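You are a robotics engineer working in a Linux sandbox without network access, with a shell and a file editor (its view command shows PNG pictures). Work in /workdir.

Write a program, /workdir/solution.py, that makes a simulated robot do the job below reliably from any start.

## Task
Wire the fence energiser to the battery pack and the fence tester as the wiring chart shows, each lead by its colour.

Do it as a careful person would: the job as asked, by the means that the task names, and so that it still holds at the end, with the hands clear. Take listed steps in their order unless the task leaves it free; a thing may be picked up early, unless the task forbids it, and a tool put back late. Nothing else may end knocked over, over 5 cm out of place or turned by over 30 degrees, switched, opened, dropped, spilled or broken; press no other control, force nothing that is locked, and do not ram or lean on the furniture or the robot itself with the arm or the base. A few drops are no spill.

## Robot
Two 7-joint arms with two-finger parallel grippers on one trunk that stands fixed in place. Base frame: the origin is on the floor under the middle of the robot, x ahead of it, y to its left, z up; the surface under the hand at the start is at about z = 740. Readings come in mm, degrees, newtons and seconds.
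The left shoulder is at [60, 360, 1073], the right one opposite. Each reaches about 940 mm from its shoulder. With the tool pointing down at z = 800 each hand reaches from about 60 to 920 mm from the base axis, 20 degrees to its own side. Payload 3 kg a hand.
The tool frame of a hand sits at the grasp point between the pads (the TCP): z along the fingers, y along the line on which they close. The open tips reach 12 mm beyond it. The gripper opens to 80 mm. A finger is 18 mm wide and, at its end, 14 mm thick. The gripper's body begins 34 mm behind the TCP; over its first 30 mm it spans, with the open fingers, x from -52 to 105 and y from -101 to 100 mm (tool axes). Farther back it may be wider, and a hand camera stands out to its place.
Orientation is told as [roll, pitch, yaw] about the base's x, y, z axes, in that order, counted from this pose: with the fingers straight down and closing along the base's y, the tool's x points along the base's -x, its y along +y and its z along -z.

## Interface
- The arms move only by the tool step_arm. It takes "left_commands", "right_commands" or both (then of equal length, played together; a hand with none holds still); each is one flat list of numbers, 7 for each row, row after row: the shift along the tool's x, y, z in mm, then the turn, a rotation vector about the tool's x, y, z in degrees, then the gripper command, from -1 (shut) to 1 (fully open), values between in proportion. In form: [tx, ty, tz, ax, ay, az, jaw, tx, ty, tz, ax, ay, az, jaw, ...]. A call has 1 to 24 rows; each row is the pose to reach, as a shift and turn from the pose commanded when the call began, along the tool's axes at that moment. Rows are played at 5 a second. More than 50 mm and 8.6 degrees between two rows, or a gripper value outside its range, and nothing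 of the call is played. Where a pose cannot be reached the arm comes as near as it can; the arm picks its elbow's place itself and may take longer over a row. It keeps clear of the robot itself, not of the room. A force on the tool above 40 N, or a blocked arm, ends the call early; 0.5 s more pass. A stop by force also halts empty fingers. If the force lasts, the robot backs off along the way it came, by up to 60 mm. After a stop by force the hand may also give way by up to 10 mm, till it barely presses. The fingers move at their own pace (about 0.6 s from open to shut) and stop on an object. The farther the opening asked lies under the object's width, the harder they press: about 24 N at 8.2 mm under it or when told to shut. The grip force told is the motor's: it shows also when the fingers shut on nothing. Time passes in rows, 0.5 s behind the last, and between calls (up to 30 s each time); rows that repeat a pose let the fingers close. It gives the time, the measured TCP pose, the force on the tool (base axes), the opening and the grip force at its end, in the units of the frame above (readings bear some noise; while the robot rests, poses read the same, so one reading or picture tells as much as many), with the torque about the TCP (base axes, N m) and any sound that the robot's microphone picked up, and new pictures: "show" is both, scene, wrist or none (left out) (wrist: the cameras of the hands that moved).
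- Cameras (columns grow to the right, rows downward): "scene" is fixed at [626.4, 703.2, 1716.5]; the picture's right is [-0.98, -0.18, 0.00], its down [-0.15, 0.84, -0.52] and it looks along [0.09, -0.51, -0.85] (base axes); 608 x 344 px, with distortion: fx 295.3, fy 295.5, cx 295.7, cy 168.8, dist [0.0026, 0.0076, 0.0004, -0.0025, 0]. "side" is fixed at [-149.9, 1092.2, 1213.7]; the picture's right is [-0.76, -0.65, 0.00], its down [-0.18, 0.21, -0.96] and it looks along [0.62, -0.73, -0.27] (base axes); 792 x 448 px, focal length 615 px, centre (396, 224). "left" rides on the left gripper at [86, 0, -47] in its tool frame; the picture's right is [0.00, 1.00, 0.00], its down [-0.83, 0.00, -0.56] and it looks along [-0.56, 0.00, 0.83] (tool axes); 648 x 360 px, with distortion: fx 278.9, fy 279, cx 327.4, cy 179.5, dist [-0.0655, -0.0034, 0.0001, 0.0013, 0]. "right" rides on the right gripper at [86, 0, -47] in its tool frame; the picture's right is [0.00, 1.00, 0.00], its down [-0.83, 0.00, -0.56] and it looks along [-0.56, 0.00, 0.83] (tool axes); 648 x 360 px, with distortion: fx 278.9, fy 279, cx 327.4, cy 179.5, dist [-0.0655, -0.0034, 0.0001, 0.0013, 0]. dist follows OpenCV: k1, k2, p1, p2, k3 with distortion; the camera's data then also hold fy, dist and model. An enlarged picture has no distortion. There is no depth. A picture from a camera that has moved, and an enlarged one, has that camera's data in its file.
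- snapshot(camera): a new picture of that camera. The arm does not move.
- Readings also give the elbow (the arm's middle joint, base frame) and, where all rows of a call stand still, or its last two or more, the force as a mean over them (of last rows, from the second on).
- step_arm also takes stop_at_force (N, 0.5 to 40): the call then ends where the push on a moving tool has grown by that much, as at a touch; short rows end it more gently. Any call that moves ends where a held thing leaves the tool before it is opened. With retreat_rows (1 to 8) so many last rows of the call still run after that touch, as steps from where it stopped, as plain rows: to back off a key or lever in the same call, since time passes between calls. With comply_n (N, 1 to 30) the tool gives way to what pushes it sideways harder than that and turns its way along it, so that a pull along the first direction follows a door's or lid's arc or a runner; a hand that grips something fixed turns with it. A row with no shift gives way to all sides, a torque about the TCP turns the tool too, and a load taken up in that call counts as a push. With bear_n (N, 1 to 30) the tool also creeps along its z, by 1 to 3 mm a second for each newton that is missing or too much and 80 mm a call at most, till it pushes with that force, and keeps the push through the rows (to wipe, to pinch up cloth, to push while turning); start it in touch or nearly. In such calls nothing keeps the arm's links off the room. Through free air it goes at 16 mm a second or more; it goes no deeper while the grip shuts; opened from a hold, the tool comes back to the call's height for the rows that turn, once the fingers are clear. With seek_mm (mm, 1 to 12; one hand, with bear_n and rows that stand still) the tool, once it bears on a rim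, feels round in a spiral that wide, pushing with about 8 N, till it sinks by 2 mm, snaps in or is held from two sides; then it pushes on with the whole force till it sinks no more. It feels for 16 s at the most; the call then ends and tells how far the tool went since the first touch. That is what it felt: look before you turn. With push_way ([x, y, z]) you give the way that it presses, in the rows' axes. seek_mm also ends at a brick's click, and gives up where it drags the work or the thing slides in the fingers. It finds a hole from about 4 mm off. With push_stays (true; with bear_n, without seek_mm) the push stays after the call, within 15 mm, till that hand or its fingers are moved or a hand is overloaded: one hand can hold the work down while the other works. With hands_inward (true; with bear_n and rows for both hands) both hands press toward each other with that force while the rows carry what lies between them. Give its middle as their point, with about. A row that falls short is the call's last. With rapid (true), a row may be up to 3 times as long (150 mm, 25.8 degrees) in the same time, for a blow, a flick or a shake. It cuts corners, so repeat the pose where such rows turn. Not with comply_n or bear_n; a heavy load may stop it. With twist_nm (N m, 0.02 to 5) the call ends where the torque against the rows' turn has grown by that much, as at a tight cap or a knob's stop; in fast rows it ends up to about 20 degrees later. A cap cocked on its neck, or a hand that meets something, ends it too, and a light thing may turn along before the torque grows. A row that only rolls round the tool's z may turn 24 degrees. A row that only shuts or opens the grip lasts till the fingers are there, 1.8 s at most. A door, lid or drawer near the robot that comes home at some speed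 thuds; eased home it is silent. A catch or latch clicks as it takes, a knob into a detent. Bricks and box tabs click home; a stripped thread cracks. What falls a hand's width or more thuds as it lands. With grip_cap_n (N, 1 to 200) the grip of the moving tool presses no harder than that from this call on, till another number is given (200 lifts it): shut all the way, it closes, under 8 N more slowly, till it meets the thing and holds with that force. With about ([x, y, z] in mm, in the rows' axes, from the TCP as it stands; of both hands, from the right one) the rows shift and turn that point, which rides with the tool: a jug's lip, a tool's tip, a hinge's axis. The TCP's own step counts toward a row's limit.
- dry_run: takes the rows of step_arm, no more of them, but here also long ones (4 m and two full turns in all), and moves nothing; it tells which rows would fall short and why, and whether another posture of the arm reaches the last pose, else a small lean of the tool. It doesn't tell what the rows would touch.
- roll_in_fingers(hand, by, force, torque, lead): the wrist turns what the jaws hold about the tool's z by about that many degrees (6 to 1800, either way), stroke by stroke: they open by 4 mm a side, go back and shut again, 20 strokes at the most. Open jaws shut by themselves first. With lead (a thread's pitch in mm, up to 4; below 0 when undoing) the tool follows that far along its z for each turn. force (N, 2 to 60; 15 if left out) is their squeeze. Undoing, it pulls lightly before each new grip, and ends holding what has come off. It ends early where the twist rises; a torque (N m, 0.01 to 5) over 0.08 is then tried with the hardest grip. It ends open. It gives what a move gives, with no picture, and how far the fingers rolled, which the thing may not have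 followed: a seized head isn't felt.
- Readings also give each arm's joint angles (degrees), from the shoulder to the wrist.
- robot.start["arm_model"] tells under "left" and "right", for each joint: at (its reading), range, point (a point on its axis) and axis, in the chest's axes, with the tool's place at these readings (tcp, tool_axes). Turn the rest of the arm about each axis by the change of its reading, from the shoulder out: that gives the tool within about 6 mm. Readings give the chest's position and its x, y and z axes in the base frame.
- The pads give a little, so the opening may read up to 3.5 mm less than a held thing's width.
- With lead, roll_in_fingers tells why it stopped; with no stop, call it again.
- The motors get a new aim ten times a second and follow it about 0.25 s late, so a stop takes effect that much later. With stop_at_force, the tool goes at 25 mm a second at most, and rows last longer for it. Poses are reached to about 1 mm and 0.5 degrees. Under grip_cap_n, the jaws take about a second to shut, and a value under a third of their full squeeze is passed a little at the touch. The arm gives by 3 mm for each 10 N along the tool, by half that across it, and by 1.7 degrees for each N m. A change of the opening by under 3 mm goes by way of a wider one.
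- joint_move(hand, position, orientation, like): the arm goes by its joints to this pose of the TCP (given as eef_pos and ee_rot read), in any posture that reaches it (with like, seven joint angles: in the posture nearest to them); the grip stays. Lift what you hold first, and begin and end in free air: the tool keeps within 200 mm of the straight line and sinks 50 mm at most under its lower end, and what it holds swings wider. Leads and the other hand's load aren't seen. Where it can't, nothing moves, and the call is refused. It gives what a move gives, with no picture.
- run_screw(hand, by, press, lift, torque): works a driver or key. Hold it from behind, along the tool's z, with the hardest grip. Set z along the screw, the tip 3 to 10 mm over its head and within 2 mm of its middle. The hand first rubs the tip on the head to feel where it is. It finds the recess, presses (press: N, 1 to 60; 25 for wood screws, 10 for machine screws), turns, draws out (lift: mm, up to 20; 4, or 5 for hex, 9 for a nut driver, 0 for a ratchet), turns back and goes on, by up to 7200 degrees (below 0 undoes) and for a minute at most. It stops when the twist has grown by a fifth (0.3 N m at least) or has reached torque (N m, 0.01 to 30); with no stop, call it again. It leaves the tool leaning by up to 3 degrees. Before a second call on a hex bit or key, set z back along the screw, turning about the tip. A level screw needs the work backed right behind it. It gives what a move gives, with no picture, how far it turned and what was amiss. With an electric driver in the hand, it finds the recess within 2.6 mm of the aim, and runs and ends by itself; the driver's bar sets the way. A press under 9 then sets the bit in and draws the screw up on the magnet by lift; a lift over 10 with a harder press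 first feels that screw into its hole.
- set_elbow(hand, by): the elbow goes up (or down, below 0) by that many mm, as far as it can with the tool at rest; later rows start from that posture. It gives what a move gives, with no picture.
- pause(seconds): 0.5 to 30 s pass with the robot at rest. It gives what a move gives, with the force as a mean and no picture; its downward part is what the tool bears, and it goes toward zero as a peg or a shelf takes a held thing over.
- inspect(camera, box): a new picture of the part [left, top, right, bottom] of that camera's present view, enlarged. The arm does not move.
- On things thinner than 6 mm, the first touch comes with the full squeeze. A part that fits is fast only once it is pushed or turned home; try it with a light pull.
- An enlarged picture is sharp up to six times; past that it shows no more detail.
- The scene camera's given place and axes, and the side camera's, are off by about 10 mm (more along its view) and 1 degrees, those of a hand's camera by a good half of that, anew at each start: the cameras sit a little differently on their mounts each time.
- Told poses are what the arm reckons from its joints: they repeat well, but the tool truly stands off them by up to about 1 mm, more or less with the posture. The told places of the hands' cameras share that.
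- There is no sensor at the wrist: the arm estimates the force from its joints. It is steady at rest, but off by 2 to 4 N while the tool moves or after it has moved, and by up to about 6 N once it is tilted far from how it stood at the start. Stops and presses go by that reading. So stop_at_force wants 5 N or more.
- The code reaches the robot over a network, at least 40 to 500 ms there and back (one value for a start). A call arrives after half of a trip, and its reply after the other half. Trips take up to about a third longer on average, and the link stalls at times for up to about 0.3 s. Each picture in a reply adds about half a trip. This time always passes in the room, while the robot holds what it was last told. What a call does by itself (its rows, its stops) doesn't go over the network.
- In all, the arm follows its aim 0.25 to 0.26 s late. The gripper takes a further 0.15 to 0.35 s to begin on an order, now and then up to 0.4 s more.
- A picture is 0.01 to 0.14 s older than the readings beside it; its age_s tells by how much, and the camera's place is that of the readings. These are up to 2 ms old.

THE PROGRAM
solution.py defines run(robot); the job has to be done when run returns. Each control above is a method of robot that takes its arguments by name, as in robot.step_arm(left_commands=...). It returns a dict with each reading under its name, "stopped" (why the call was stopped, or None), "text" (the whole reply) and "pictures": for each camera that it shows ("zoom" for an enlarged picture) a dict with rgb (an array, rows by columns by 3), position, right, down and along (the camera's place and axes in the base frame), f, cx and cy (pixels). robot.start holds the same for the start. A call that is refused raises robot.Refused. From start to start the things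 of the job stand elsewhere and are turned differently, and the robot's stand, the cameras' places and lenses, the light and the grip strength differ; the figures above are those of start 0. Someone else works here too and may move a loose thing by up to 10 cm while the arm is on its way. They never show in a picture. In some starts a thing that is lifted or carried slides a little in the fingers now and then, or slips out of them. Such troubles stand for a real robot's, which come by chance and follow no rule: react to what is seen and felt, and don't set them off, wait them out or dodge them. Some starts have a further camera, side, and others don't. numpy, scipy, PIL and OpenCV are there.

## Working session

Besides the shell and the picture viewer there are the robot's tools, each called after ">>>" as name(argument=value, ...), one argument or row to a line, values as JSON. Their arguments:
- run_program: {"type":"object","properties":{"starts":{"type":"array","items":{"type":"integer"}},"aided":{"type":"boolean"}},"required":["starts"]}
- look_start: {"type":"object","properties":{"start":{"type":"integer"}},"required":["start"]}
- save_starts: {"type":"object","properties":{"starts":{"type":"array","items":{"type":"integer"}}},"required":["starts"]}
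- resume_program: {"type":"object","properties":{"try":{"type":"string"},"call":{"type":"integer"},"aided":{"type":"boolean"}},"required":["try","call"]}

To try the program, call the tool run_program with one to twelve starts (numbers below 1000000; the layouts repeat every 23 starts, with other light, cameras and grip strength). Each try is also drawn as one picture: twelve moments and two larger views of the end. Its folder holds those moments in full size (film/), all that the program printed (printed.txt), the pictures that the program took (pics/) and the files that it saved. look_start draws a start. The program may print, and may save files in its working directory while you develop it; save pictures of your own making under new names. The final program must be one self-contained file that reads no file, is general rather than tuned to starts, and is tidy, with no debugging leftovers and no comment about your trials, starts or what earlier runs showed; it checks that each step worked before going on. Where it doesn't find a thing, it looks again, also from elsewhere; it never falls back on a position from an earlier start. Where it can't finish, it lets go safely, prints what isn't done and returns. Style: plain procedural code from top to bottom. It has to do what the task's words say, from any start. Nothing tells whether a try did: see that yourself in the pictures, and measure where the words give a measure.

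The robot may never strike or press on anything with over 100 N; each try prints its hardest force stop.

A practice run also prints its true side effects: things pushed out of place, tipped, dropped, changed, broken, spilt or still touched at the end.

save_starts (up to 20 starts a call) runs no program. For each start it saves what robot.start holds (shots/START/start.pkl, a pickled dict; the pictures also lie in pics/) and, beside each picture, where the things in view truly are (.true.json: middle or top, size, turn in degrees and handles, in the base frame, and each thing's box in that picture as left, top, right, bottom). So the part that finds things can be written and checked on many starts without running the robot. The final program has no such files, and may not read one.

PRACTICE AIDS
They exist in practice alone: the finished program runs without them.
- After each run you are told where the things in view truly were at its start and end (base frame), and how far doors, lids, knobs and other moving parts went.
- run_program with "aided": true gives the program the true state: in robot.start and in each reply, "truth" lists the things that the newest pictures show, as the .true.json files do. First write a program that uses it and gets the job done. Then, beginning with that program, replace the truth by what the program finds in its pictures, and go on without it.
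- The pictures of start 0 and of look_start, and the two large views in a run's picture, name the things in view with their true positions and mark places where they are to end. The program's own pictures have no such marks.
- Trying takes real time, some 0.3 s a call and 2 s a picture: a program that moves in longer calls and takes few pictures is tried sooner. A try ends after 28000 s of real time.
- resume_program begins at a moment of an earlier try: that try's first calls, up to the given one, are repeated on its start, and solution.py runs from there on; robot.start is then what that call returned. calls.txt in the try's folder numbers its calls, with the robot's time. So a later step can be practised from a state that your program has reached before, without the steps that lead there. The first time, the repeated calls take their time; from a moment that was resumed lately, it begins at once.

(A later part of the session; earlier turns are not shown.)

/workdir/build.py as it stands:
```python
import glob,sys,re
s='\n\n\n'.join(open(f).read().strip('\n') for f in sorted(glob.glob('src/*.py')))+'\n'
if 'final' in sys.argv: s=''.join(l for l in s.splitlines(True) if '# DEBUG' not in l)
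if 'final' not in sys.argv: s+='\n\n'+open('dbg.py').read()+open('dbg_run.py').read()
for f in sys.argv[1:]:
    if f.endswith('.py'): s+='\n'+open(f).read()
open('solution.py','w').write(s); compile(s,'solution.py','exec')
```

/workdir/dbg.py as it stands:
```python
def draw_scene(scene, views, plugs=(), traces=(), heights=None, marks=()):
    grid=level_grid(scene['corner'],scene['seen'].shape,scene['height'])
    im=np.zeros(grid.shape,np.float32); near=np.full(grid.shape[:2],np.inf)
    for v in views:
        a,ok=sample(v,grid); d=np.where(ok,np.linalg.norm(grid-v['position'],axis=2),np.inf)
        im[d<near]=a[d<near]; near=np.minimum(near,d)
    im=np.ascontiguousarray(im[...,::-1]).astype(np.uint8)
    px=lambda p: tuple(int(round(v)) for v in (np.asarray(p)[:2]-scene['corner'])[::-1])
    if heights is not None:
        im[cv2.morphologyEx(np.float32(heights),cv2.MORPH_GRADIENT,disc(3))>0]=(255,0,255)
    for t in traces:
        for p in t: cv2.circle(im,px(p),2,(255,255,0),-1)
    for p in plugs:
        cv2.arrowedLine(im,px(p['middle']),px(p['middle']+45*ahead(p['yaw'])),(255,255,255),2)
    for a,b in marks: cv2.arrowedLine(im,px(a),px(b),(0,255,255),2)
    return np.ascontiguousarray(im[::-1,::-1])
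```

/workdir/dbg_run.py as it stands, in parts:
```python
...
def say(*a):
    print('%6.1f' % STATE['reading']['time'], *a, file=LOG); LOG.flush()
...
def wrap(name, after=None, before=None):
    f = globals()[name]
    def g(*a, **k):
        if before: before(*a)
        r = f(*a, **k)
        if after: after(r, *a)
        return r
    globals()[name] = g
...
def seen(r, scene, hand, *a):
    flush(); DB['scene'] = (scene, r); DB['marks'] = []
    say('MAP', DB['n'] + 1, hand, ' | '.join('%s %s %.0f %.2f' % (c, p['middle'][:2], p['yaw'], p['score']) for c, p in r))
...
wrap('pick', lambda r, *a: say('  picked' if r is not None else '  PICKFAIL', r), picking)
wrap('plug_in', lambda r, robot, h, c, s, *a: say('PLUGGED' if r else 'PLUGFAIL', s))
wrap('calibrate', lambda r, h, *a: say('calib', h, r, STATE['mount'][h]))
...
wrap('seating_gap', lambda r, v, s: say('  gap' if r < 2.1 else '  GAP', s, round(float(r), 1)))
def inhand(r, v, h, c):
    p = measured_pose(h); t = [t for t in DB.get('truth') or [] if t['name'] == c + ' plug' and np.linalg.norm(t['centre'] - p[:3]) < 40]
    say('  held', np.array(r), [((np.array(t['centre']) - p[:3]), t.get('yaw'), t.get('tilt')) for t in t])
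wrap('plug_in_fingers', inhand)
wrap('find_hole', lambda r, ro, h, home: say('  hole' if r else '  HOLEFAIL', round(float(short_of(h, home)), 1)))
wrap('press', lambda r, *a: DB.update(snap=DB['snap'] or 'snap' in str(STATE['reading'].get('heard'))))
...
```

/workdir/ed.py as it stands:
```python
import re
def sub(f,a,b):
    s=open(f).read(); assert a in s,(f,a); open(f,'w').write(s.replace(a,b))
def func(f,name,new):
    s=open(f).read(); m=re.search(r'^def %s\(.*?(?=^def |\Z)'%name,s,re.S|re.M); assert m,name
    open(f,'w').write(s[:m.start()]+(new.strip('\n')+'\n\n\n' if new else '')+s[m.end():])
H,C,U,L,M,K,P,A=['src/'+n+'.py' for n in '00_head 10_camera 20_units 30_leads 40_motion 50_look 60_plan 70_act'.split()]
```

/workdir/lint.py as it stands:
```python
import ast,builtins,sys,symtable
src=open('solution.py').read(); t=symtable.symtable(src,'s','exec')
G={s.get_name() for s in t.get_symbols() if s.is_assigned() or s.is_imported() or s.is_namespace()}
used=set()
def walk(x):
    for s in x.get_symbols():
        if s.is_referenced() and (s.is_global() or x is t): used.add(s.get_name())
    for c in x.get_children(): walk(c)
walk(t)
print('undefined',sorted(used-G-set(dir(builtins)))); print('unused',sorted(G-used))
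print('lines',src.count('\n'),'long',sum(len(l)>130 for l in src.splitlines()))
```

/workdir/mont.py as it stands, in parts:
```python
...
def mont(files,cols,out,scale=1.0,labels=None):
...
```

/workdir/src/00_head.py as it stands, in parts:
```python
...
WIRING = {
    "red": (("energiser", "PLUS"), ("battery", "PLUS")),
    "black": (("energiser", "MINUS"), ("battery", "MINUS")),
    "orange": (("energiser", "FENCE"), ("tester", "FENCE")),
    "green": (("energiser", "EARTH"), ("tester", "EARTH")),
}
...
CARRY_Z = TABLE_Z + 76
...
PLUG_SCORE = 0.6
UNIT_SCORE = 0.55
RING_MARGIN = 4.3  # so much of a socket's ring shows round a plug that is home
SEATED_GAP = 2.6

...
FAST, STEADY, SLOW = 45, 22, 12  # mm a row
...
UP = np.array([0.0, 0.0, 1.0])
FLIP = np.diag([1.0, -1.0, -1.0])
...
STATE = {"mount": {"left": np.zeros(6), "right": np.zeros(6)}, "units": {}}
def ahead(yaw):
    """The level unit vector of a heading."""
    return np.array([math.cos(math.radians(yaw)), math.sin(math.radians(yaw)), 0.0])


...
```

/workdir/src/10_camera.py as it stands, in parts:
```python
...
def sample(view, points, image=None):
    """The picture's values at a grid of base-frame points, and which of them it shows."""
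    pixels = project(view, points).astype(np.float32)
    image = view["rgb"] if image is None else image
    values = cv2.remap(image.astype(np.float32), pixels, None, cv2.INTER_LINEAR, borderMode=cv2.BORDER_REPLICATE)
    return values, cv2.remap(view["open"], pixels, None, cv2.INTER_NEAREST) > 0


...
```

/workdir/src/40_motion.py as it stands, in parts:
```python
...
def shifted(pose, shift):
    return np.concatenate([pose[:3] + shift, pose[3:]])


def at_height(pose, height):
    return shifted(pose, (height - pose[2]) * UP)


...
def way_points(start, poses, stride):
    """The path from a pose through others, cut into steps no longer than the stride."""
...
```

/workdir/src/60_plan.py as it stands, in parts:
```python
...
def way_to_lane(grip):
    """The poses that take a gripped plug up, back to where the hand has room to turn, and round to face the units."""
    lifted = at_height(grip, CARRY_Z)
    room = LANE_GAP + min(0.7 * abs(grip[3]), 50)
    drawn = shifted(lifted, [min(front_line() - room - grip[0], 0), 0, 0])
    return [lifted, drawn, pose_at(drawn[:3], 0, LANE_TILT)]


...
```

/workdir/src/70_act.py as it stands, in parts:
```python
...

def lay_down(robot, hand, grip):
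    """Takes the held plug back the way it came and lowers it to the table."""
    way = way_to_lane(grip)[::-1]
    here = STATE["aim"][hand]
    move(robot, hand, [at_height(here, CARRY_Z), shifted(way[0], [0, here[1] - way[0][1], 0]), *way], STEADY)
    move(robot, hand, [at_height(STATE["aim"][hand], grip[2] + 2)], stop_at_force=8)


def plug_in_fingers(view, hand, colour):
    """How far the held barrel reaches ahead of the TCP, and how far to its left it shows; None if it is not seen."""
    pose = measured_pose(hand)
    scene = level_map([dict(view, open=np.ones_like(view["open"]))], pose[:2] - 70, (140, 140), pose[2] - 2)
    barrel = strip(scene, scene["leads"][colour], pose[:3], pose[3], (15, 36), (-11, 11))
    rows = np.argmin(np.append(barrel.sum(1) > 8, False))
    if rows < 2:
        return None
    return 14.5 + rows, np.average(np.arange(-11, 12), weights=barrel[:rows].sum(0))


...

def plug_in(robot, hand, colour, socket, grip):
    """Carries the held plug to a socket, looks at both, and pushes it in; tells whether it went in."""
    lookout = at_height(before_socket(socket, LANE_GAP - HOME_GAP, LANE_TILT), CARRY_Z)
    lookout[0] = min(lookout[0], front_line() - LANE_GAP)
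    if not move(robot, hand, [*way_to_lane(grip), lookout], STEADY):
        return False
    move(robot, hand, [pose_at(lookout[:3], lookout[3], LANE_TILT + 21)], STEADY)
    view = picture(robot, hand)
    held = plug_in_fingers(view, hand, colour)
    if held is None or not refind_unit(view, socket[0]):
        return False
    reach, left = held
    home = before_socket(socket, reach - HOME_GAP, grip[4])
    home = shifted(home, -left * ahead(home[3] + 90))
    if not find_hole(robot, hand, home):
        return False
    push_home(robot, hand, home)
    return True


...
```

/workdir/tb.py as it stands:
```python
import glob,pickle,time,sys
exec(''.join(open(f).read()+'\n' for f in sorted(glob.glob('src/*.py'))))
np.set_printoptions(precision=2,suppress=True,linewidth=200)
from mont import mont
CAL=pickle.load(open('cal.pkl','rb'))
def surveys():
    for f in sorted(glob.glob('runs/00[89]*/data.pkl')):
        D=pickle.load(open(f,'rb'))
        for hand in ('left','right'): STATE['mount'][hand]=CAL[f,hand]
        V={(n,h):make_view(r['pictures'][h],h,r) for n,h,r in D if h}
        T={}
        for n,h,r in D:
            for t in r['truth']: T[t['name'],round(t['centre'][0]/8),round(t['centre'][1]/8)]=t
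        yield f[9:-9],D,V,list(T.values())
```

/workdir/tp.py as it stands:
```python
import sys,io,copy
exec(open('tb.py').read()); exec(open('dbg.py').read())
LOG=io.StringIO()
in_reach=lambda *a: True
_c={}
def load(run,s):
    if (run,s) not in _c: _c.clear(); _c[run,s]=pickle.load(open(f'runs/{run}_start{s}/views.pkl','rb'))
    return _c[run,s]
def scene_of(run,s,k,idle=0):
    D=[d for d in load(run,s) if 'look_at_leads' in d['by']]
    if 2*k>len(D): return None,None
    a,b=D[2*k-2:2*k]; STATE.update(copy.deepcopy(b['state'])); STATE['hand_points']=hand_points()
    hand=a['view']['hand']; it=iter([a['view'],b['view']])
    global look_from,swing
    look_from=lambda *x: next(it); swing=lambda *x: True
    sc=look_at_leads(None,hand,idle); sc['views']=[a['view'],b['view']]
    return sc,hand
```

View /workdir/runs/015_start240/film.png

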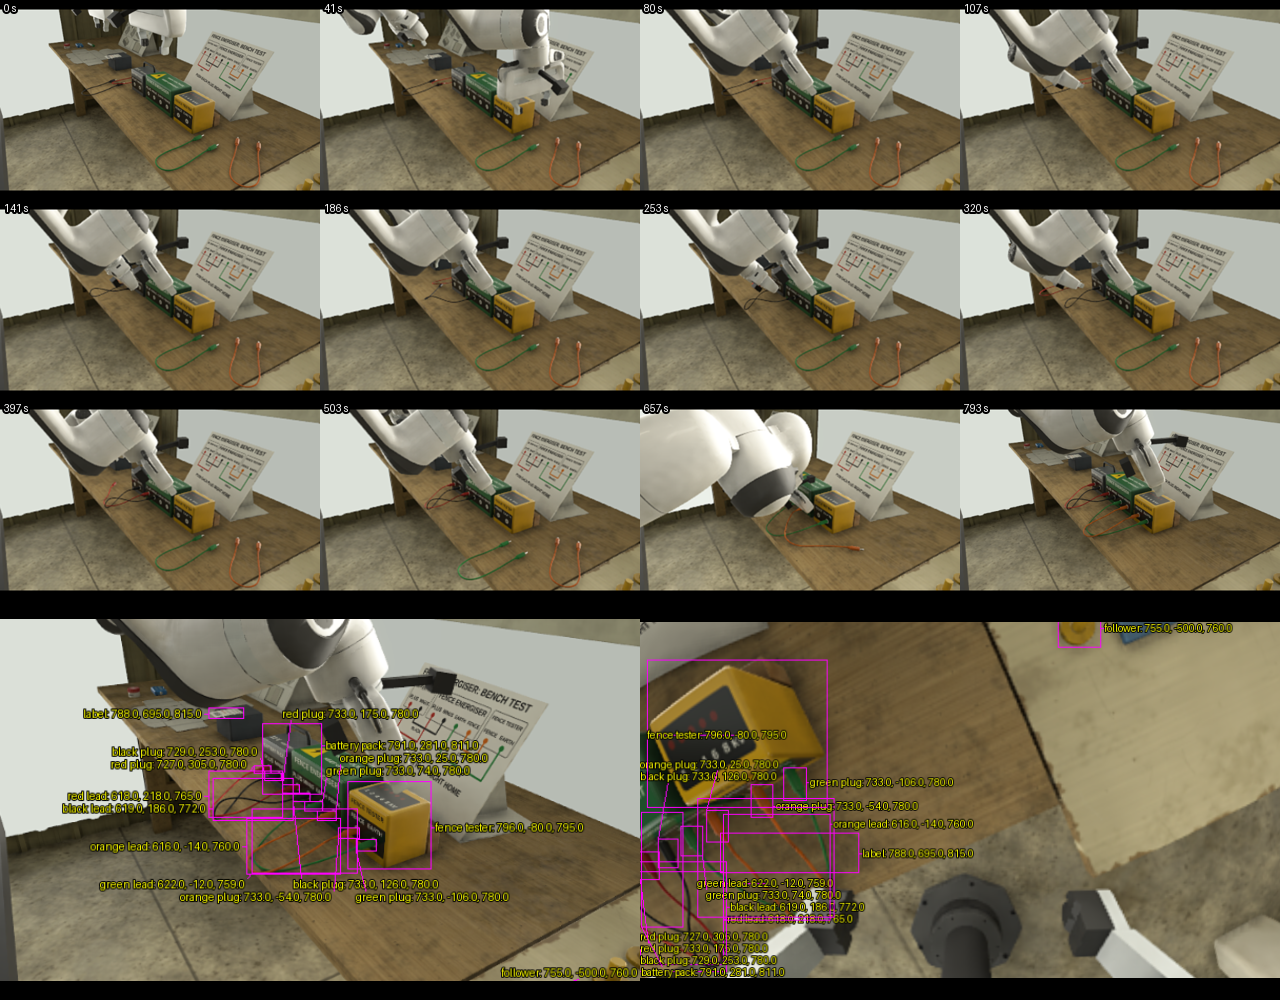

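```bash
cd /workdir && grep -B8 -A12 "held \[19.5" runs/015_start231/log.txt | cut -c1-120; grep -h " held " runs/01[345]*/log.txt | sed 's/.*held \[//' | awk '{print $1}' | sort -n | uniq -c | tr '\n' ';'; cat > t12.py <<'E'
exec(open('tp.py').read())
D=[d for d in load('015',231) if 'plug_in' in d['by'] and d['view']['hand']=='left']
ims=[cv2.resize(d['view']['rgb'][120:360,200:460,::-1],None,fx=2,fy=2) for d in D[2:]]
mont(ims,3,'v/a.png',1,[str(d['call']) for d in D[2:]])
E
python t12.py
```

```text
      #90 l [810.8, 543.1, 889.9] [0.0, 35.1, 169.9] F [0.1, 0.2, 0.4] w 36.0 q [-51, 53, 41, 93, -39, 15, -186]   
      #91 l [810.6, 543.5, 801.0] [0.0, 35.1, 170.0] F [0.5, 0.6, 2.9] w 36.0 q [-46, 62, 35, 88, -42, 9, -185]   
      #93 l [809.8, 544.3, 755.3] [0.0, 35.0, 169.9] F [-0.2, 0.7, 2.3] w 33.8 q [-44, 68, 32, 84, -43, 6, -186]   
      #94 l [809.8, 544.4, 755.4] [0.0, 35.0, 169.9] F [0.0, 0.3, 2.0] w 11.5 q [-44, 68, 32, 84, -43, 6, -186]   
 248.9   picked [809.7 544.2 755.9 -10.   35.    0. ]
      #95 l [676.3, 328.5, 815.9] [0.0, 30.0, 179.8] F [1.8, 1.0, 0.1] w 11.5 q [9, 34, -12, 127, -31, -12, -146]   
      #96 l [679.7, 176.0, 816.0] [0.0, 30.0, 179.7] F [-0.1, 1.0, -0.7] w 11.5 q [34, 37, -20, 121, -23, -6, -135]   
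      #97 l [679.9, 176.1, 816.1] [-0.3, 50.9, 179.3] F [0.4, 0.7, 0.0] w 11.5 q [-1, 36, 18, 113, -140, 26, -37]   
 260.6   held [19.5 -2.1] []
 260.6   unit energiser [745.7 149.3] -0.4 0.74
      #99 l [706.6, 177.7, 789.1] [0.2, 35.2, 179.7] F [0.9, -0.2, 1.0] w 11.5 q [4, 43, 6, 103, -101, 8, -73]   
      #100 l [715.0, 176.8, 788.1] [0.2, 34.8, 179.4] F [2.4, -2.3, -3.2] w 11.5 q [4, 44, 6, 102, -97, 8, -77] STOP sto
      #101 l [705.9, 178.9, 790.6] [-0.3, 35.0, 179.6] F [1.9, 0.1, -0.2] w 11.5 q [5, 42, 5, 103, -100, 8, -74]   
      #102 l [714.8, 176.8, 788.5] [-0.3, 35.0, 179.4] F [-1.4, -0.8, -0.2] w 11.5 q [5, 44, 5, 102, -97, 8, -77] STOP s
      #103 l [706.5, 179.7, 788.2] [0.1, 35.4, -179.9] F [1.3, -1.1, 1.1] w 11.5 q [5, 43, 5, 103, -102, 8, -72]   
      #104 l [707.0, 178.8, 791.9] [0.1, 34.9, -179.9] F [0.0, -0.1, -1.0] w 11.5 q [5, 42, 5, 103, -99, 8, -75] STOP st
      #105 l [706.9, 177.9, 791.1] [-0.1, 35.6, 179.5] F [1.5, 1.0, 0.3] w 11.5 q [5, 43, 5, 103, -102, 8, -72]   
      #106 l [714.8, 176.6, 788.6] [-0.2, 35.3, 179.5] F [-0.7, 1.0, -0.9] w 11.5 q [5, 44, 5, 102, -98, 8, -76] STOP st
      #107 l [706.2, 175.5, 790.6] [0.3, 35.0, 179.8] F [1.0, 0.5, 0.5] w 11.5 q [5, 43, 5, 103, -100, 8, -74]   
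      #108 l [708.2, 177.7, 789.6] [0.4, 34.9, 179.7] F [-1.0, -2.6, -1.1] w 11.5 q [5, 43, 5, 103, -99, 7, -75] STOP st
      #109 l [707.0, 181.3, 790.1] [-0.1, 35.2, 179.4] F [0.4, 0.2, 0.5] w 11.5 q [5, 43, 5, 103, -101, 8, -73]   
--
 417.4 PICK black [636.6 453.2 755.9 -11.   35. ] skew 0.0
      #176 l [636.7, 452.5, 889.6] [0.0, 35.0, 169.0] F [-0.2, 0.4, 1.0] w 36.0 q [-51, 27, 30, 131, -65, -8, -151]   
      #177 l [636.5, 453.1, 800.7] [0.0, 35.0, 169.0] F [1.1, 0.7, 0.7] w 36.0 q [-22, 36, 0, 129, -47, -24, -163]   
      #179 l [636.6, 452.7, 756.4] [0.0, 35.0, 169.0] F [-0.2, 0.2, 1.7] w 24.0 q [-17, 44, -3, 126, -42, -28, -166]   
      #180 l [636.6, 452.5, 755.4] [0.0, 35.0, 169.0] F [0.3, 0.1, 1.8] w 12.0 q [-17, 44, -3, 126, -42, -28, -166]   
 432.5   picked [636.3 452.6 755.9 -11.   35.    0. ]
      #181 l [678.9, 176.8, 816.1] [0.1, 30.2, 179.8] F [0.2, 0.9, 0.6] w 12.0 q [35, 37, -20, 122, -15, -6, -142]   
      #182 l [679.0, 176.6, 815.6] [0.0, 50.8, 179.7] F [1.1, 0.0, -0.5] w 12.0 q [8, 35, 8, 112, -141, 22, -30]   
 441.4   held [19.5 -1.5] []
 441.4   unit energiser [745.3 149.7] -0.4 0.73
      #184 l [705.7, 177.3, 789.1] [0.2, 35.0, 179.8] F [0.1, -0.4, 1.2] w 12.0 q [17, 43, -8, 102, -97, 1, -70]   
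      #185 l [717.2, 176.8, 787.6] [0.2, 34.8, 179.6] F [-3.0, -0.8, -1.3] w 12.0 q [16, 44, -7, 101, -91, 1, -76]   
 450.9   hole 8.0
      #186 l [722.8, 176.7, 788.1] [0.2, 34.6, 179.6] F [-10.7, 0.2, 0.7] w 12.0 q [15, 45, -6, 100, -88, 1, -80]  HEARD
      #187 l [724.0, 176.6, 788.0] [0.2, 34.5, 179.7] F [-14.2, 1.4, 1.2] w 12.0 q [15, 45, -6, 100, -87, 1, -81]   
 454.9   press 2.0
 454.9 PLUGGED ('energiser', 'MINUS')
      #188 l [724.0, 176.6, 788.0] [0.2, 34.5, 179.7] F [0.1, 0.4, 1.0] w 24.0 q [14, 45, -6, 100, -87, 1, -82]   
      #189 l [718.4, 177.3, 833.9] [0.0, 35.2, 179.6] F [1.4, 0.0, -0.1] w 24.0 q [13, 38, -4, 106, -81, 3, -89]   
      #190 l [610.5, 269.4, 850.3] [0.1, 54.7, 180.0] F [0.8, 0.0, 1.6] w 79.9 q [0, 20, 9, 132, -160, 28, -14]   
 461.6   unit energiser [745.3 150.2] -0.4 0.77
      2 19.5;      2 20.5;      7 21.5;     31 22.5;    100 23.5;     60 24.5;     19 25.5;     12 26.5;      8 27.5;      2 28.5;      4 29.5;      1 30.5;
```

View /workdir/v/a.png

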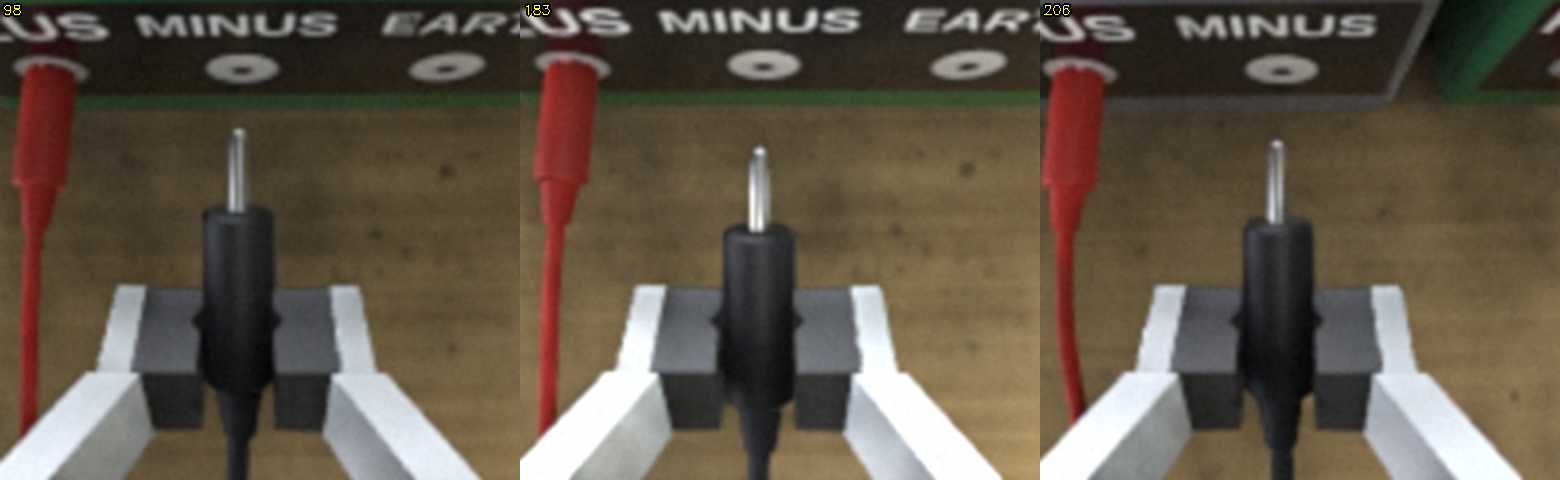

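```bash
cd /workdir && cat > t13.py <<'E'
exec(open('tp.py').read())
import re
S=[]
for f in sorted(glob.glob('runs/01[3-5]*/views.pkl')):
    D=[d for d in pickle.load(open(f,'rb')) if 'plug_in' in d['by']]
    T=open(f.replace('views.pkl','log.txt')).read().split(' PICK ')[1:]
    T=[t for t in T if '  held' in t]
    assert len(T)==len(D),(f,len(T),len(D))
    for d,t in zip(D,T):
        t=t.split(' MAP ')[0]
        calls=t.split('  held')[1].split('PLUG')[0]
        P=[np.array(eval(re.findall(r'\[.*?\]',c)[0])) for c in calls.splitlines() if c.startswith('      #')]
        m=re.search(r"PLUGGED \('(\w+)', '(\w+)'",t); true=None
        if m:
            u=re.search(r'unit %s \[\s*(\S+)\s+(\S+)\s*\] (\S+)'%m[1],t.split('PLUGGED')[1]); x,y,yaw=map(float,u.groups())
            true=(np.array([x,y,0])-P[-1])@ahead(yaw)
        S.append(dict(d=d,c=t.split()[0],true=true,f=f[5:17]))
pickle.dump(S,open('dev/held.pkl','wb')); print(len(S))
E
python t13.py; cat > t14.py <<'E'
exec(open('tp.py').read())
S=pickle.load(open('dev/held.pkl','rb'))
def pin(view,pose):
    along, across = np.mgrid[10:56:0.5, -12:12.1:0.5]
    points = pose[:3] - 2 * UP + along[..., None] * ahead(pose[3]) + across[..., None] * ahead(pose[3] + 90)
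    im=sample(view, points)[0]
    pale=np.log(im.min(2)+8)
    a,b=np.mgrid[-4:20:0.5,-5:5.1:0.5]
    T=cv2.GaussianBlur(np.float32((a>=0)&(a<15)&(np.abs(b)<1.8)),(0,0),1)
    sc=cv2.matchTemplate(pale,T,cv2.TM_CCOEFF_NORMED); i,j=np.unravel_index(sc.argmax(),sc.shape)
    return 14+i/2,-7+j/2,sc.max(),im
R=[];ims=[]
for s in S:
    d=s['d']; STATE.update(d['state']); v=d['view']; p,ax=v['tool']
    pose=np.concatenate([p,Rotation.from_matrix(ax@FLIP).as_euler("ZYX",degrees=True)*[1,-1,1]])
    measured_pose=lambda h: pose
    old=plug_in_fingers(v,v['hand'],s['c']); r,l,sc,im=pin(v,pose)
    R.append([list(WIRING).index(s['c']),s['true'] or np.nan,*old,r,l,sc])
    im=np.ascontiguousarray(im[...,::-1]).astype(np.uint8); k=int((r-10)*2); im[k,:8]=255; im[k,-8:]=255; im[-6:,int((l+12)*2)]=255; ims.append(im[::-1,::-1])
R=np.array(R)
for c in range(4):
    r=R[R[:,0]==c]; print(list(WIRING)[c],len(r),'old-true',np.nanpercentile(r[:,2]-r[:,1],[0,5,50,95,100]),'new-true',np.nanpercentile(r[:,4]-r[:,1],[0,5,50,95,100]),'left diff',np.percentile(r[:,5]-r[:,3],[0,5,50,95,100]),'score',np.percentile(r[:,6],[0,5,50]))
o=np.argsort(R[:,6])[:48]
cv2.imwrite('v/a.png',cv2.resize(np.vstack([np.hstack([ims[i] for i in o[k:k+16]]) for k in (0,16,32)]),None,fx=1.6,fy=1.6))
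E
python t14.py
```

```text
248
red 62 old-true [-1.42 -0.23  0.9   2.21  4.18] new-true [-1.43 -0.91  0.74  1.95  3.68] left diff [-0.45  0.01  0.47  1.19  1.46] score [0.78 0.8  0.86]
black 61 old-true [-3.39 -1.99  0.59  2.    3.52] new-true [-1.1  -0.49  0.85  2.2   4.02] left diff [-0.29  0.04  0.88  1.81  1.98] score [0.73 0.78 0.86]
orange 62 old-true [-2.1  -1.05  0.89  2.54  2.85] new-true [-0.5   0.    1.14  2.2   2.7 ] left diff [-0.39 -0.2   0.59  1.51  1.83] score [0.77 0.79 0.86]
green 63 old-true [-2.34 -0.17  0.97  1.99  2.88] new-true [-3.34 -0.77  0.48  1.47  1.88] left diff [-0.79 -0.24  0.29  0.87  1.42] score [0.7  0.78 0.85]
```

View /workdir/v/a.png

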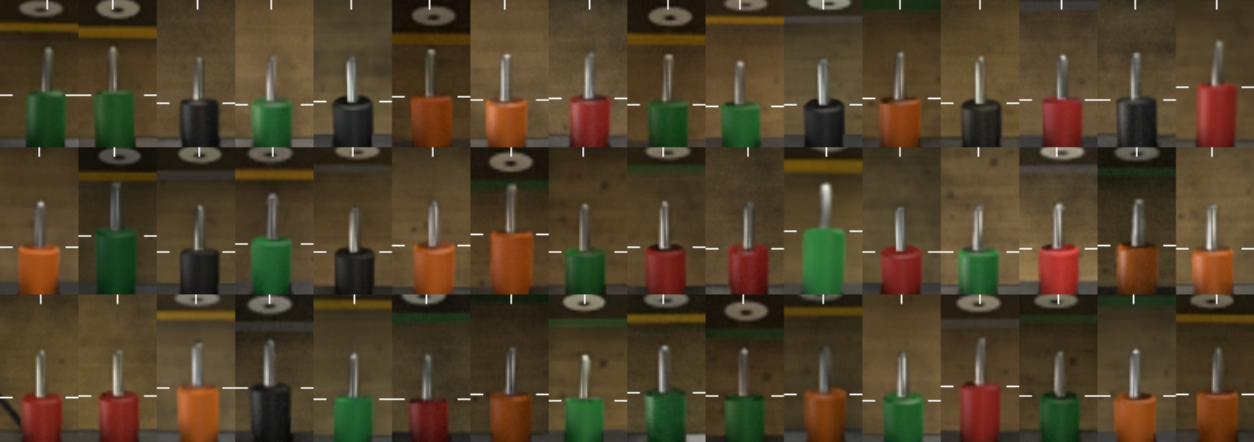

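```bash
cd /workdir && cat > e5.py <<'E'
from ed import *
func(A,'plug_in_fingers','''
def plug_in_fingers(view, hand):
    """How far ahead of the TCP the held plug's bright pin begins, and how far to the left; None if it is not seen."""
    pose = measured_pose(hand)
    offsets = np.moveaxis(np.mgrid[10:56:0.5, -12:12.1:0.5], 0, -1)
    image, _ = sample(view, pose[:3] - 2 * UP + offsets @ [ahead(pose[3]), ahead(pose[3] + 90)])
    along, across = np.mgrid[-4:20:0.5, -5:5.1:0.5]
    pin = cv2.GaussianBlur(np.float32((along >= 0) & (along < 15) & (np.abs(across) < 1.8)), (0, 0), 1.0)
    score = cv2.matchTemplate(np.log(image.min(2) + 8), pin, cv2.TM_CCOEFF_NORMED)
    if score.max() < PIN_SCORE:
        return None
    return offsets[np.unravel_index(score.argmax(), score.shape)] - [along.min(), across.min()]
''')
sub(A,"plug_in_fingers(view, hand, colour)","plug_in_fingers(view, hand)")
sub(A,"plug_in(robot, hand, colour, socket, grip)","plug_in(robot, hand, socket, grip)")
sub(H,"UNIT_SCORE = 0.55\n","UNIT_SCORE = 0.55\nPIN_SCORE = 0.55\n")
func(A,'lay_down','''
def lay_down(robot, hand, grip):
    """Takes the held plug back the way it came and lowers it to the table."""
    way = way_to_lane(grip)[::-1]
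    free = shifted(STATE["aim"][hand], [-10, 0, 0])
    in_lane = shifted(way[0], [0, free[1] - way[0][1], 0])
    move(robot, hand, [free, at_height(free, CARRY_Z), in_lane, *way], STEADY)
    move(robot, hand, [at_height(STATE["aim"][hand], grip[2] + 2)], stop_at_force=8)
''')
sub('dbg_run.py',"lambda r, robot, h, c, s, *a: say('PLUGGED'","lambda r, robot, h, s, *a: say('PLUGGED'")
s=open('dbg_run.py').read()
a=s.index('def inhand'); b=s.index("wrap('find_hole'")
open('dbg_run.py','w').write(s[:a]+"wrap('plug_in_fingers', lambda r, *a: say('  held', r))\n"+s[b:])
E
python e5.py; cat > drop.py <<'E'
# practice only: lets go of some plugs on the way, to exercise the recovery
RNG = np.random.default_rng(); DROPS = {'left': 0, 'right': 0}
true_move = move
def move(robot, hand, poses, stride=FAST, jaw=None, **o):
    caller = traceback.extract_stack()[-2].name
    if ((caller == 'plug_in' and len(poses) > 2) or (caller == 'find_hole' and len(poses) == 2)) and DROPS[hand] < 2 and RNG.random() < (0.3 if caller == 'plug_in' else 0.15):
        pts = way_points(STATE['aim'][hand], poses, stride)
        true_move(robot, hand, pts[:RNG.integers(1, len(pts) + 1)], stride)
        DROPS[hand] += 1; say('DROP', hand, STATE['aim'][hand], len(STATE['plugged']))
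        true_move(robot, hand, [STATE['aim'][hand]] * 4, jaw=22); true_move(robot, hand, [STATE['aim'][hand]] * 2, jaw=0)
        return False
    return true_move(robot, hand, poses, stride, jaw, **o)
E
python build.py drop.py; python lint.py
```

```text
undefined []
unused ['time']
lines 1222 long 14
```

>>> run_program(
  starts=[248,250,252,256,261,270],
  aided=true,
)

```text
start 248: the program ran to its end; ended at 625 s after 261 calls; force stops 0; side effects: none; picture: runs/016_start248/film.png
truly, at the start (base frame, mm): red lead middle [816.0, 394.0, 743.0]; red plug middle [939.0, 394.0, 746.0], turned -105.0 degrees; red plug middle [922.0, 330.0, 746.0], turned -110.0 degrees; black lead middle [572.0, 398.0, 742.0]; black plug middle [665.0, 478.0, 746.0], turned -65.0 degrees; black plug middle [693.0, 417.0, 746.0], turned -65.0 degrees; green lead middle [623.0, -191.0, 743.0]; green plug middle [744.0, -165.0, 746.0], turned -93.0 degrees; green plug middle [740.0, -232.0, 746.0], turned -93.0 degrees; orange lead middle [682.0, -325.0, 743.0]; orange plug middle [802.0, -298.0, 746.0], turned -93.0 degrees; orange plug middle [798.0, -366.0, 746.0], turned -93.0 degrees; battery pack middle [795.0, 280.0, 811.0], turned -90.0 degrees; fence tester middle [795.0, -80.0, 795.0], turned -90.0 degrees; fence energiser middle [795.0, 100.0, 800.0], turned -90.0 degrees
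truly, at the end (base frame, mm): red lead middle [618.0, 237.0, 760.0]; red plug middle [732.0, 306.0, 780.0], turned -90.0 degrees; red plug middle [733.0, 175.0, 780.0], turned -90.0 degrees; black lead middle [618.0, 184.0, 759.0]; black plug middle [732.0, 253.0, 780.0], turned -90.0 degrees; black plug middle [733.0, 126.0, 780.0], turned -90.0 degrees; green lead middle [622.0, -15.0, 759.0]; green plug middle [733.0, 74.0, 780.0], turned -90.0 degrees; green plug middle [733.0, -106.0, 780.0], turned -90.0 degrees; orange lead middle [616.0, -11.0, 760.0]; orange plug middle [733.0, 25.0, 780.0], turned -90.0 degrees; orange plug middle [733.0, -54.0, 779.0], turned -90.0 degrees; label middle [788.0, 695.0, 815.0], turned -90.0 degrees; fence tester middle [796.0, -80.0, 795.0], turned -90.0 degrees; battery pack middle [795.0, 280.0, 811.0], turned -90.0 degrees; follower middle [755.0, -500.0, 760.0], turned -90.0 degrees

start 250: the program ran to its end; ended at 916 s after 391 calls; force stops 0; side effects: none; picture: runs/016_start250/film.png
truly, at the start (base frame, mm): red lead middle [699.0, 392.0, 743.0]; red plug middle [816.0, 433.0, 746.0], turned -87.0 degrees; red plug middle [820.0, 365.0, 746.0], turned -87.0 degrees; black lead middle [761.0, 560.0, 743.0]; black plug middle [884.0, 548.0, 746.0], turned -111.0 degrees; black plug middle [859.0, 485.0, 746.0], turned -111.0 degrees; green lead middle [796.0, -196.0, 743.0]; green plug middle [923.0, -215.0, 746.0], turned -123.0 degrees; green plug middle [886.0, -272.0, 746.0], turned -123.0 degrees; orange lead middle [594.0, -279.0, 743.0]; orange plug middle [717.0, -290.0, 746.0], turned -111.0 degrees; orange plug middle [693.0, -353.0, 746.0], turned -111.0 degrees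; fence tester middle [773.0, -88.0, 795.0], turned -92.0 degrees
truly, at the end (base frame, mm): red lead middle [618.0, 238.0, 759.0]; red plug middle [732.0, 305.0, 780.0], turned -90.0 degrees; red plug middle [733.0, 175.0, 780.0], turned -90.0 degrees; black lead middle [618.0, 193.0, 759.0]; black plug middle [733.0, 253.0, 780.0], turned -90.0 degrees; black plug middle [733.0, 126.0, 780.0], turned -90.0 degrees; green lead middle [623.0, -25.0, 762.0]; green plug middle [733.0, 74.0, 780.0], turned -90.0 degrees; green plug middle [733.0, -117.0, 780.0], turned -91.0 degrees; orange lead middle [617.0, -13.0, 758.0]; orange plug middle [733.0, 25.0, 780.0], turned -90.0 degrees; orange plug middle [733.0, -66.0, 780.0], turned -90.0 degrees; label middle [788.0, 695.0, 815.0], turned -90.0 degrees; fence tester middle [796.0, -92.0, 795.0], turned -90.0 degrees; battery pack middle [795.0, 280.0, 811.0], turned -89.0 degrees; follower middle [755.0, -500.0, 760.0], turned -90.0 degrees

start 252: the program ran to its end; ended at 936 s after 368 calls; force stops 0; side effects: none; picture: runs/016_start252/film.png
truly, at the start (base frame, mm): red lead middle [815.0, 389.0, 743.0]; red plug middle [920.0, 388.0, 746.0], turned -89.0 degrees; red plug middle [921.0, 320.0, 746.0], turned -89.0 degrees; black lead middle [738.0, 519.0, 743.0]; black plug middle [859.0, 546.0, 746.0], turned -94.0 degrees; black plug middle [855.0, 478.0, 746.0], turned -94.0 degrees; green lead middle [706.0, -238.0, 743.0]; green plug middle [817.0, -183.0, 746.0], turned -80.0 degrees; green plug middle [829.0, -250.0, 746.0], turned -80.0 degrees; orange lead middle [683.0, -356.0, 743.0]; orange plug middle [788.0, -291.0, 746.0], turned -74.0 degrees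; orange plug middle [806.0, -356.0, 746.0], turned -74.0 degrees; fence tester middle [772.0, -88.0, 795.0], turned -93.0 degrees; battery pack middle [781.0, 282.0, 811.0], turned -89.0 degrees
truly, at the end (base frame, mm): red lead middle [620.0, 255.0, 759.0]; red plug middle [717.0, 306.0, 780.0], turned -88.0 degrees; red plug middle [733.0, 175.0, 780.0], turned -90.0 degrees; black lead middle [611.0, 185.0, 759.0]; black plug middle [719.0, 254.0, 780.0], turned -88.0 degrees; black plug middle [733.0, 125.0, 780.0], turned -90.0 degrees; green lead middle [618.0, -10.0, 759.0]; green plug middle [733.0, 73.0, 780.0], turned -90.0 degrees; green plug middle [724.0, -108.0, 780.0], turned -97.0 degrees; orange lead middle [615.0, -11.0, 760.0]; orange plug middle [733.0, 24.0, 780.0], turned -90.0 degrees; orange plug middle [730.0, -57.0, 780.0], turned -95.0 degrees; battery pack middle [781.0, 282.0, 811.0], turned -89.0 degrees; fence tester middle [790.0, -90.0, 795.0], turned -96.0 degrees; label middle [788.0, 695.0, 815.0], turned -90.0 degrees; follower middle [755.0, -500.0, 760.0], turned -90.0 degrees

start 256: the program ran to its end; ended at 779 s after 327 calls; force stops 0; side effects: none; picture: runs/016_start256/film.png
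truly, at the start (base frame, mm): red lead middle [635.0, 371.0, 743.0]; red plug middle [739.0, 439.0, 746.0], turned -73.0 degrees; red plug middle [759.0, 374.0, 746.0], turned -73.0 degrees; black lead middle [587.0, 561.0, 742.0]; black plug middle [710.0, 547.0, 746.0], turned -112.0 degrees; black plug middle [684.0, 485.0, 746.0], turned -112.0 degrees; green lead middle [576.0, -27.0, 742.0]; green plug middle [691.0, -72.0, 746.0], turned -127.0 degrees; green plug middle [650.0, -126.0, 746.0], turned -127.0 degrees; orange lead middle [632.0, -354.0, 743.0]; orange plug middle [728.0, -277.0, 746.0], turned -67.0 degrees; orange plug middle [754.0, -340.0, 746.0], turned -67.0 degrees; fence tester middle [795.0, -80.0, 795.0], turned -90.0 degrees; battery pack middle [795.0, 280.0, 811.0], turned -90.0 degrees; fence energiser middle [795.0, 100.0, 800.0], turned -90.0 degrees
truly, at the end (base frame, mm): red lead middle [618.0, 238.0, 759.0]; red plug middle [732.0, 305.0, 780.0], turned -90.0 degrees; red plug middle [733.0, 175.0, 780.0], turned -90.0 degrees; black lead middle [617.0, 190.0, 760.0]; black plug middle [732.0, 254.0, 780.0], turned -90.0 degrees; black plug middle [733.0, 126.0, 780.0], turned -90.0 degrees; green lead middle [622.0, -15.0, 759.0]; green plug middle [733.0, 74.0, 780.0], turned -90.0 degrees; green plug middle [733.0, -106.0, 780.0], turned -91.0 degrees; orange lead middle [616.0, -13.0, 760.0]; orange plug middle [733.0, 25.0, 780.0], turned -90.0 degrees; orange plug middle [733.0, -54.0, 780.0], turned -90.0 degrees; label middle [788.0, 695.0, 815.0], turned -90.0 degrees; battery pack middle [795.0, 280.0, 811.0], turned -90.0 degrees; fence tester middle [796.0, -80.0, 795.0], turned -90.0 degrees; follower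 middle [755.0, -500.0, 760.0], turned -90.0 degrees

start 261: the program ran to its end; ended at 927 s after 411 calls; force stops 0; side effects: none; picture: runs/016_start261/film.png
truly, at the start (base frame, mm): red lead middle [633.0, 397.0, 743.0]; red plug middle [746.0, 448.0, 746.0], turned -82.0 degrees; red plug middle [755.0, 380.0, 746.0], turned -82.0 degrees; black lead middle [795.0, 498.0, 743.0]; black plug middle [894.0, 561.0, 746.0], turned -65.0 degrees; black plug middle [923.0, 500.0, 746.0], turned -65.0 degrees; green lead middle [757.0, -172.0, 746.0]; green plug middle [887.0, -175.0, 746.0], turned -126.0 degrees; green plug middle [847.0, -230.0, 746.0], turned -126.0 degrees; orange lead middle [602.0, -261.0, 743.0]; orange plug middle [711.0, -204.0, 746.0], turned -78.0 degrees; orange plug middle [725.0, -270.0, 746.0], turned -78.0 degrees; fence tester middle [789.0, -79.0, 795.0], turned -90.0 degrees; battery pack middle [776.0, 288.0, 811.0], turned -88.0 degrees; fence energiser middle [789.0, 104.0, 800.0], turned -88.0 degrees
truly, at the end (base frame, mm): red lead middle [599.0, 216.0, 761.0]; red plug middle [698.0, 286.0, 780.0], turned -75.0 degrees; red plug middle [729.0, 177.0, 780.0], turned -89.0 degrees; black lead middle [606.0, 176.0, 757.0]; black plug middle [712.0, 236.0, 780.0], turned -75.0 degrees; black plug middle [730.0, 128.0, 780.0], turned -89.0 degrees; green lead middle [625.0, -32.0, 759.0]; green plug middle [731.0, 76.0, 780.0], turned -89.0 degrees; green plug middle [733.0, -104.0, 780.0], turned -91.0 degrees; orange lead middle [616.0, -9.0, 760.0]; orange plug middle [732.0, 27.0, 780.0], turned -89.0 degrees; orange plug middle [733.0, -53.0, 780.0], turned -89.0 degrees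; battery pack middle [766.0, 277.0, 811.0], turned -75.0 degrees; label middle [788.0, 695.0, 815.0], turned -90.0 degrees; fence tester middle [796.0, -78.0, 795.0], turned -90.0 degrees; follower middle [755.0, -500.0, 760.0], turned -90.0 degrees

start 270: the program ran to its end; ended at 1041 s after 423 calls; force stops 0; side effects: none; picture: runs/016_start270/film.png
truly, at the start (base frame, mm): red lead middle [579.0, 337.0, 742.0]; red plug middle [702.0, 350.0, 746.0], turned -100.0 degrees; red plug middle [691.0, 284.0, 746.0], turned -100.0 degrees; black lead middle [607.0, 564.0, 743.0]; black plug middle [730.0, 578.0, 746.0], turned -99.0 degrees; black plug middle [719.0, 511.0, 746.0], turned -99.0 degrees; green lead middle [681.0, -181.0, 745.0]; green plug middle [801.0, -182.0, 746.0], turned -104.0 degrees; green plug middle [785.0, -248.0, 746.0], turned -104.0 degrees; orange lead middle [573.0, -167.0, 742.0]; orange plug middle [695.0, -148.0, 746.0], turned -97.0 degrees; orange plug middle [687.0, -215.0, 746.0], turned -97.0 degrees; fence tester middle [795.0, -80.0, 795.0], turned -90.0 degrees; battery pack middle [795.0, 280.0, 811.0], turned -90.0 degrees
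truly, at the end (base frame, mm): red lead middle [618.0, 238.0, 759.0]; red plug middle [732.0, 305.0, 780.0], turned -89.0 degrees; red plug middle [733.0, 175.0, 780.0], turned -90.0 degrees; black lead middle [618.0, 188.0, 760.0]; black plug middle [733.0, 253.0, 780.0], turned -90.0 degrees; black plug middle [733.0, 126.0, 780.0], turned -90.0 degrees; green lead middle [624.0, -9.0, 756.0]; green plug middle [733.0, 74.0, 780.0], turned -90.0 degrees; green plug middle [733.0, -106.0, 780.0], turned -90.0 degrees; orange lead middle [617.0, -10.0, 760.0]; orange plug middle [733.0, 25.0, 780.0], turned -90.0 degrees; orange plug middle [733.0, -54.0, 780.0], turned -90.0 degrees; label middle [788.0, 695.0, 815.0], turned -90.0 degrees; fence tester middle [796.0, -80.0, 795.0], turned -90.0 degrees; battery pack middle [796.0, 279.0, 811.0], turned -90.0 degrees; follower middle [755.0, -500.0, 760.0], turned -90.0 degrees
```

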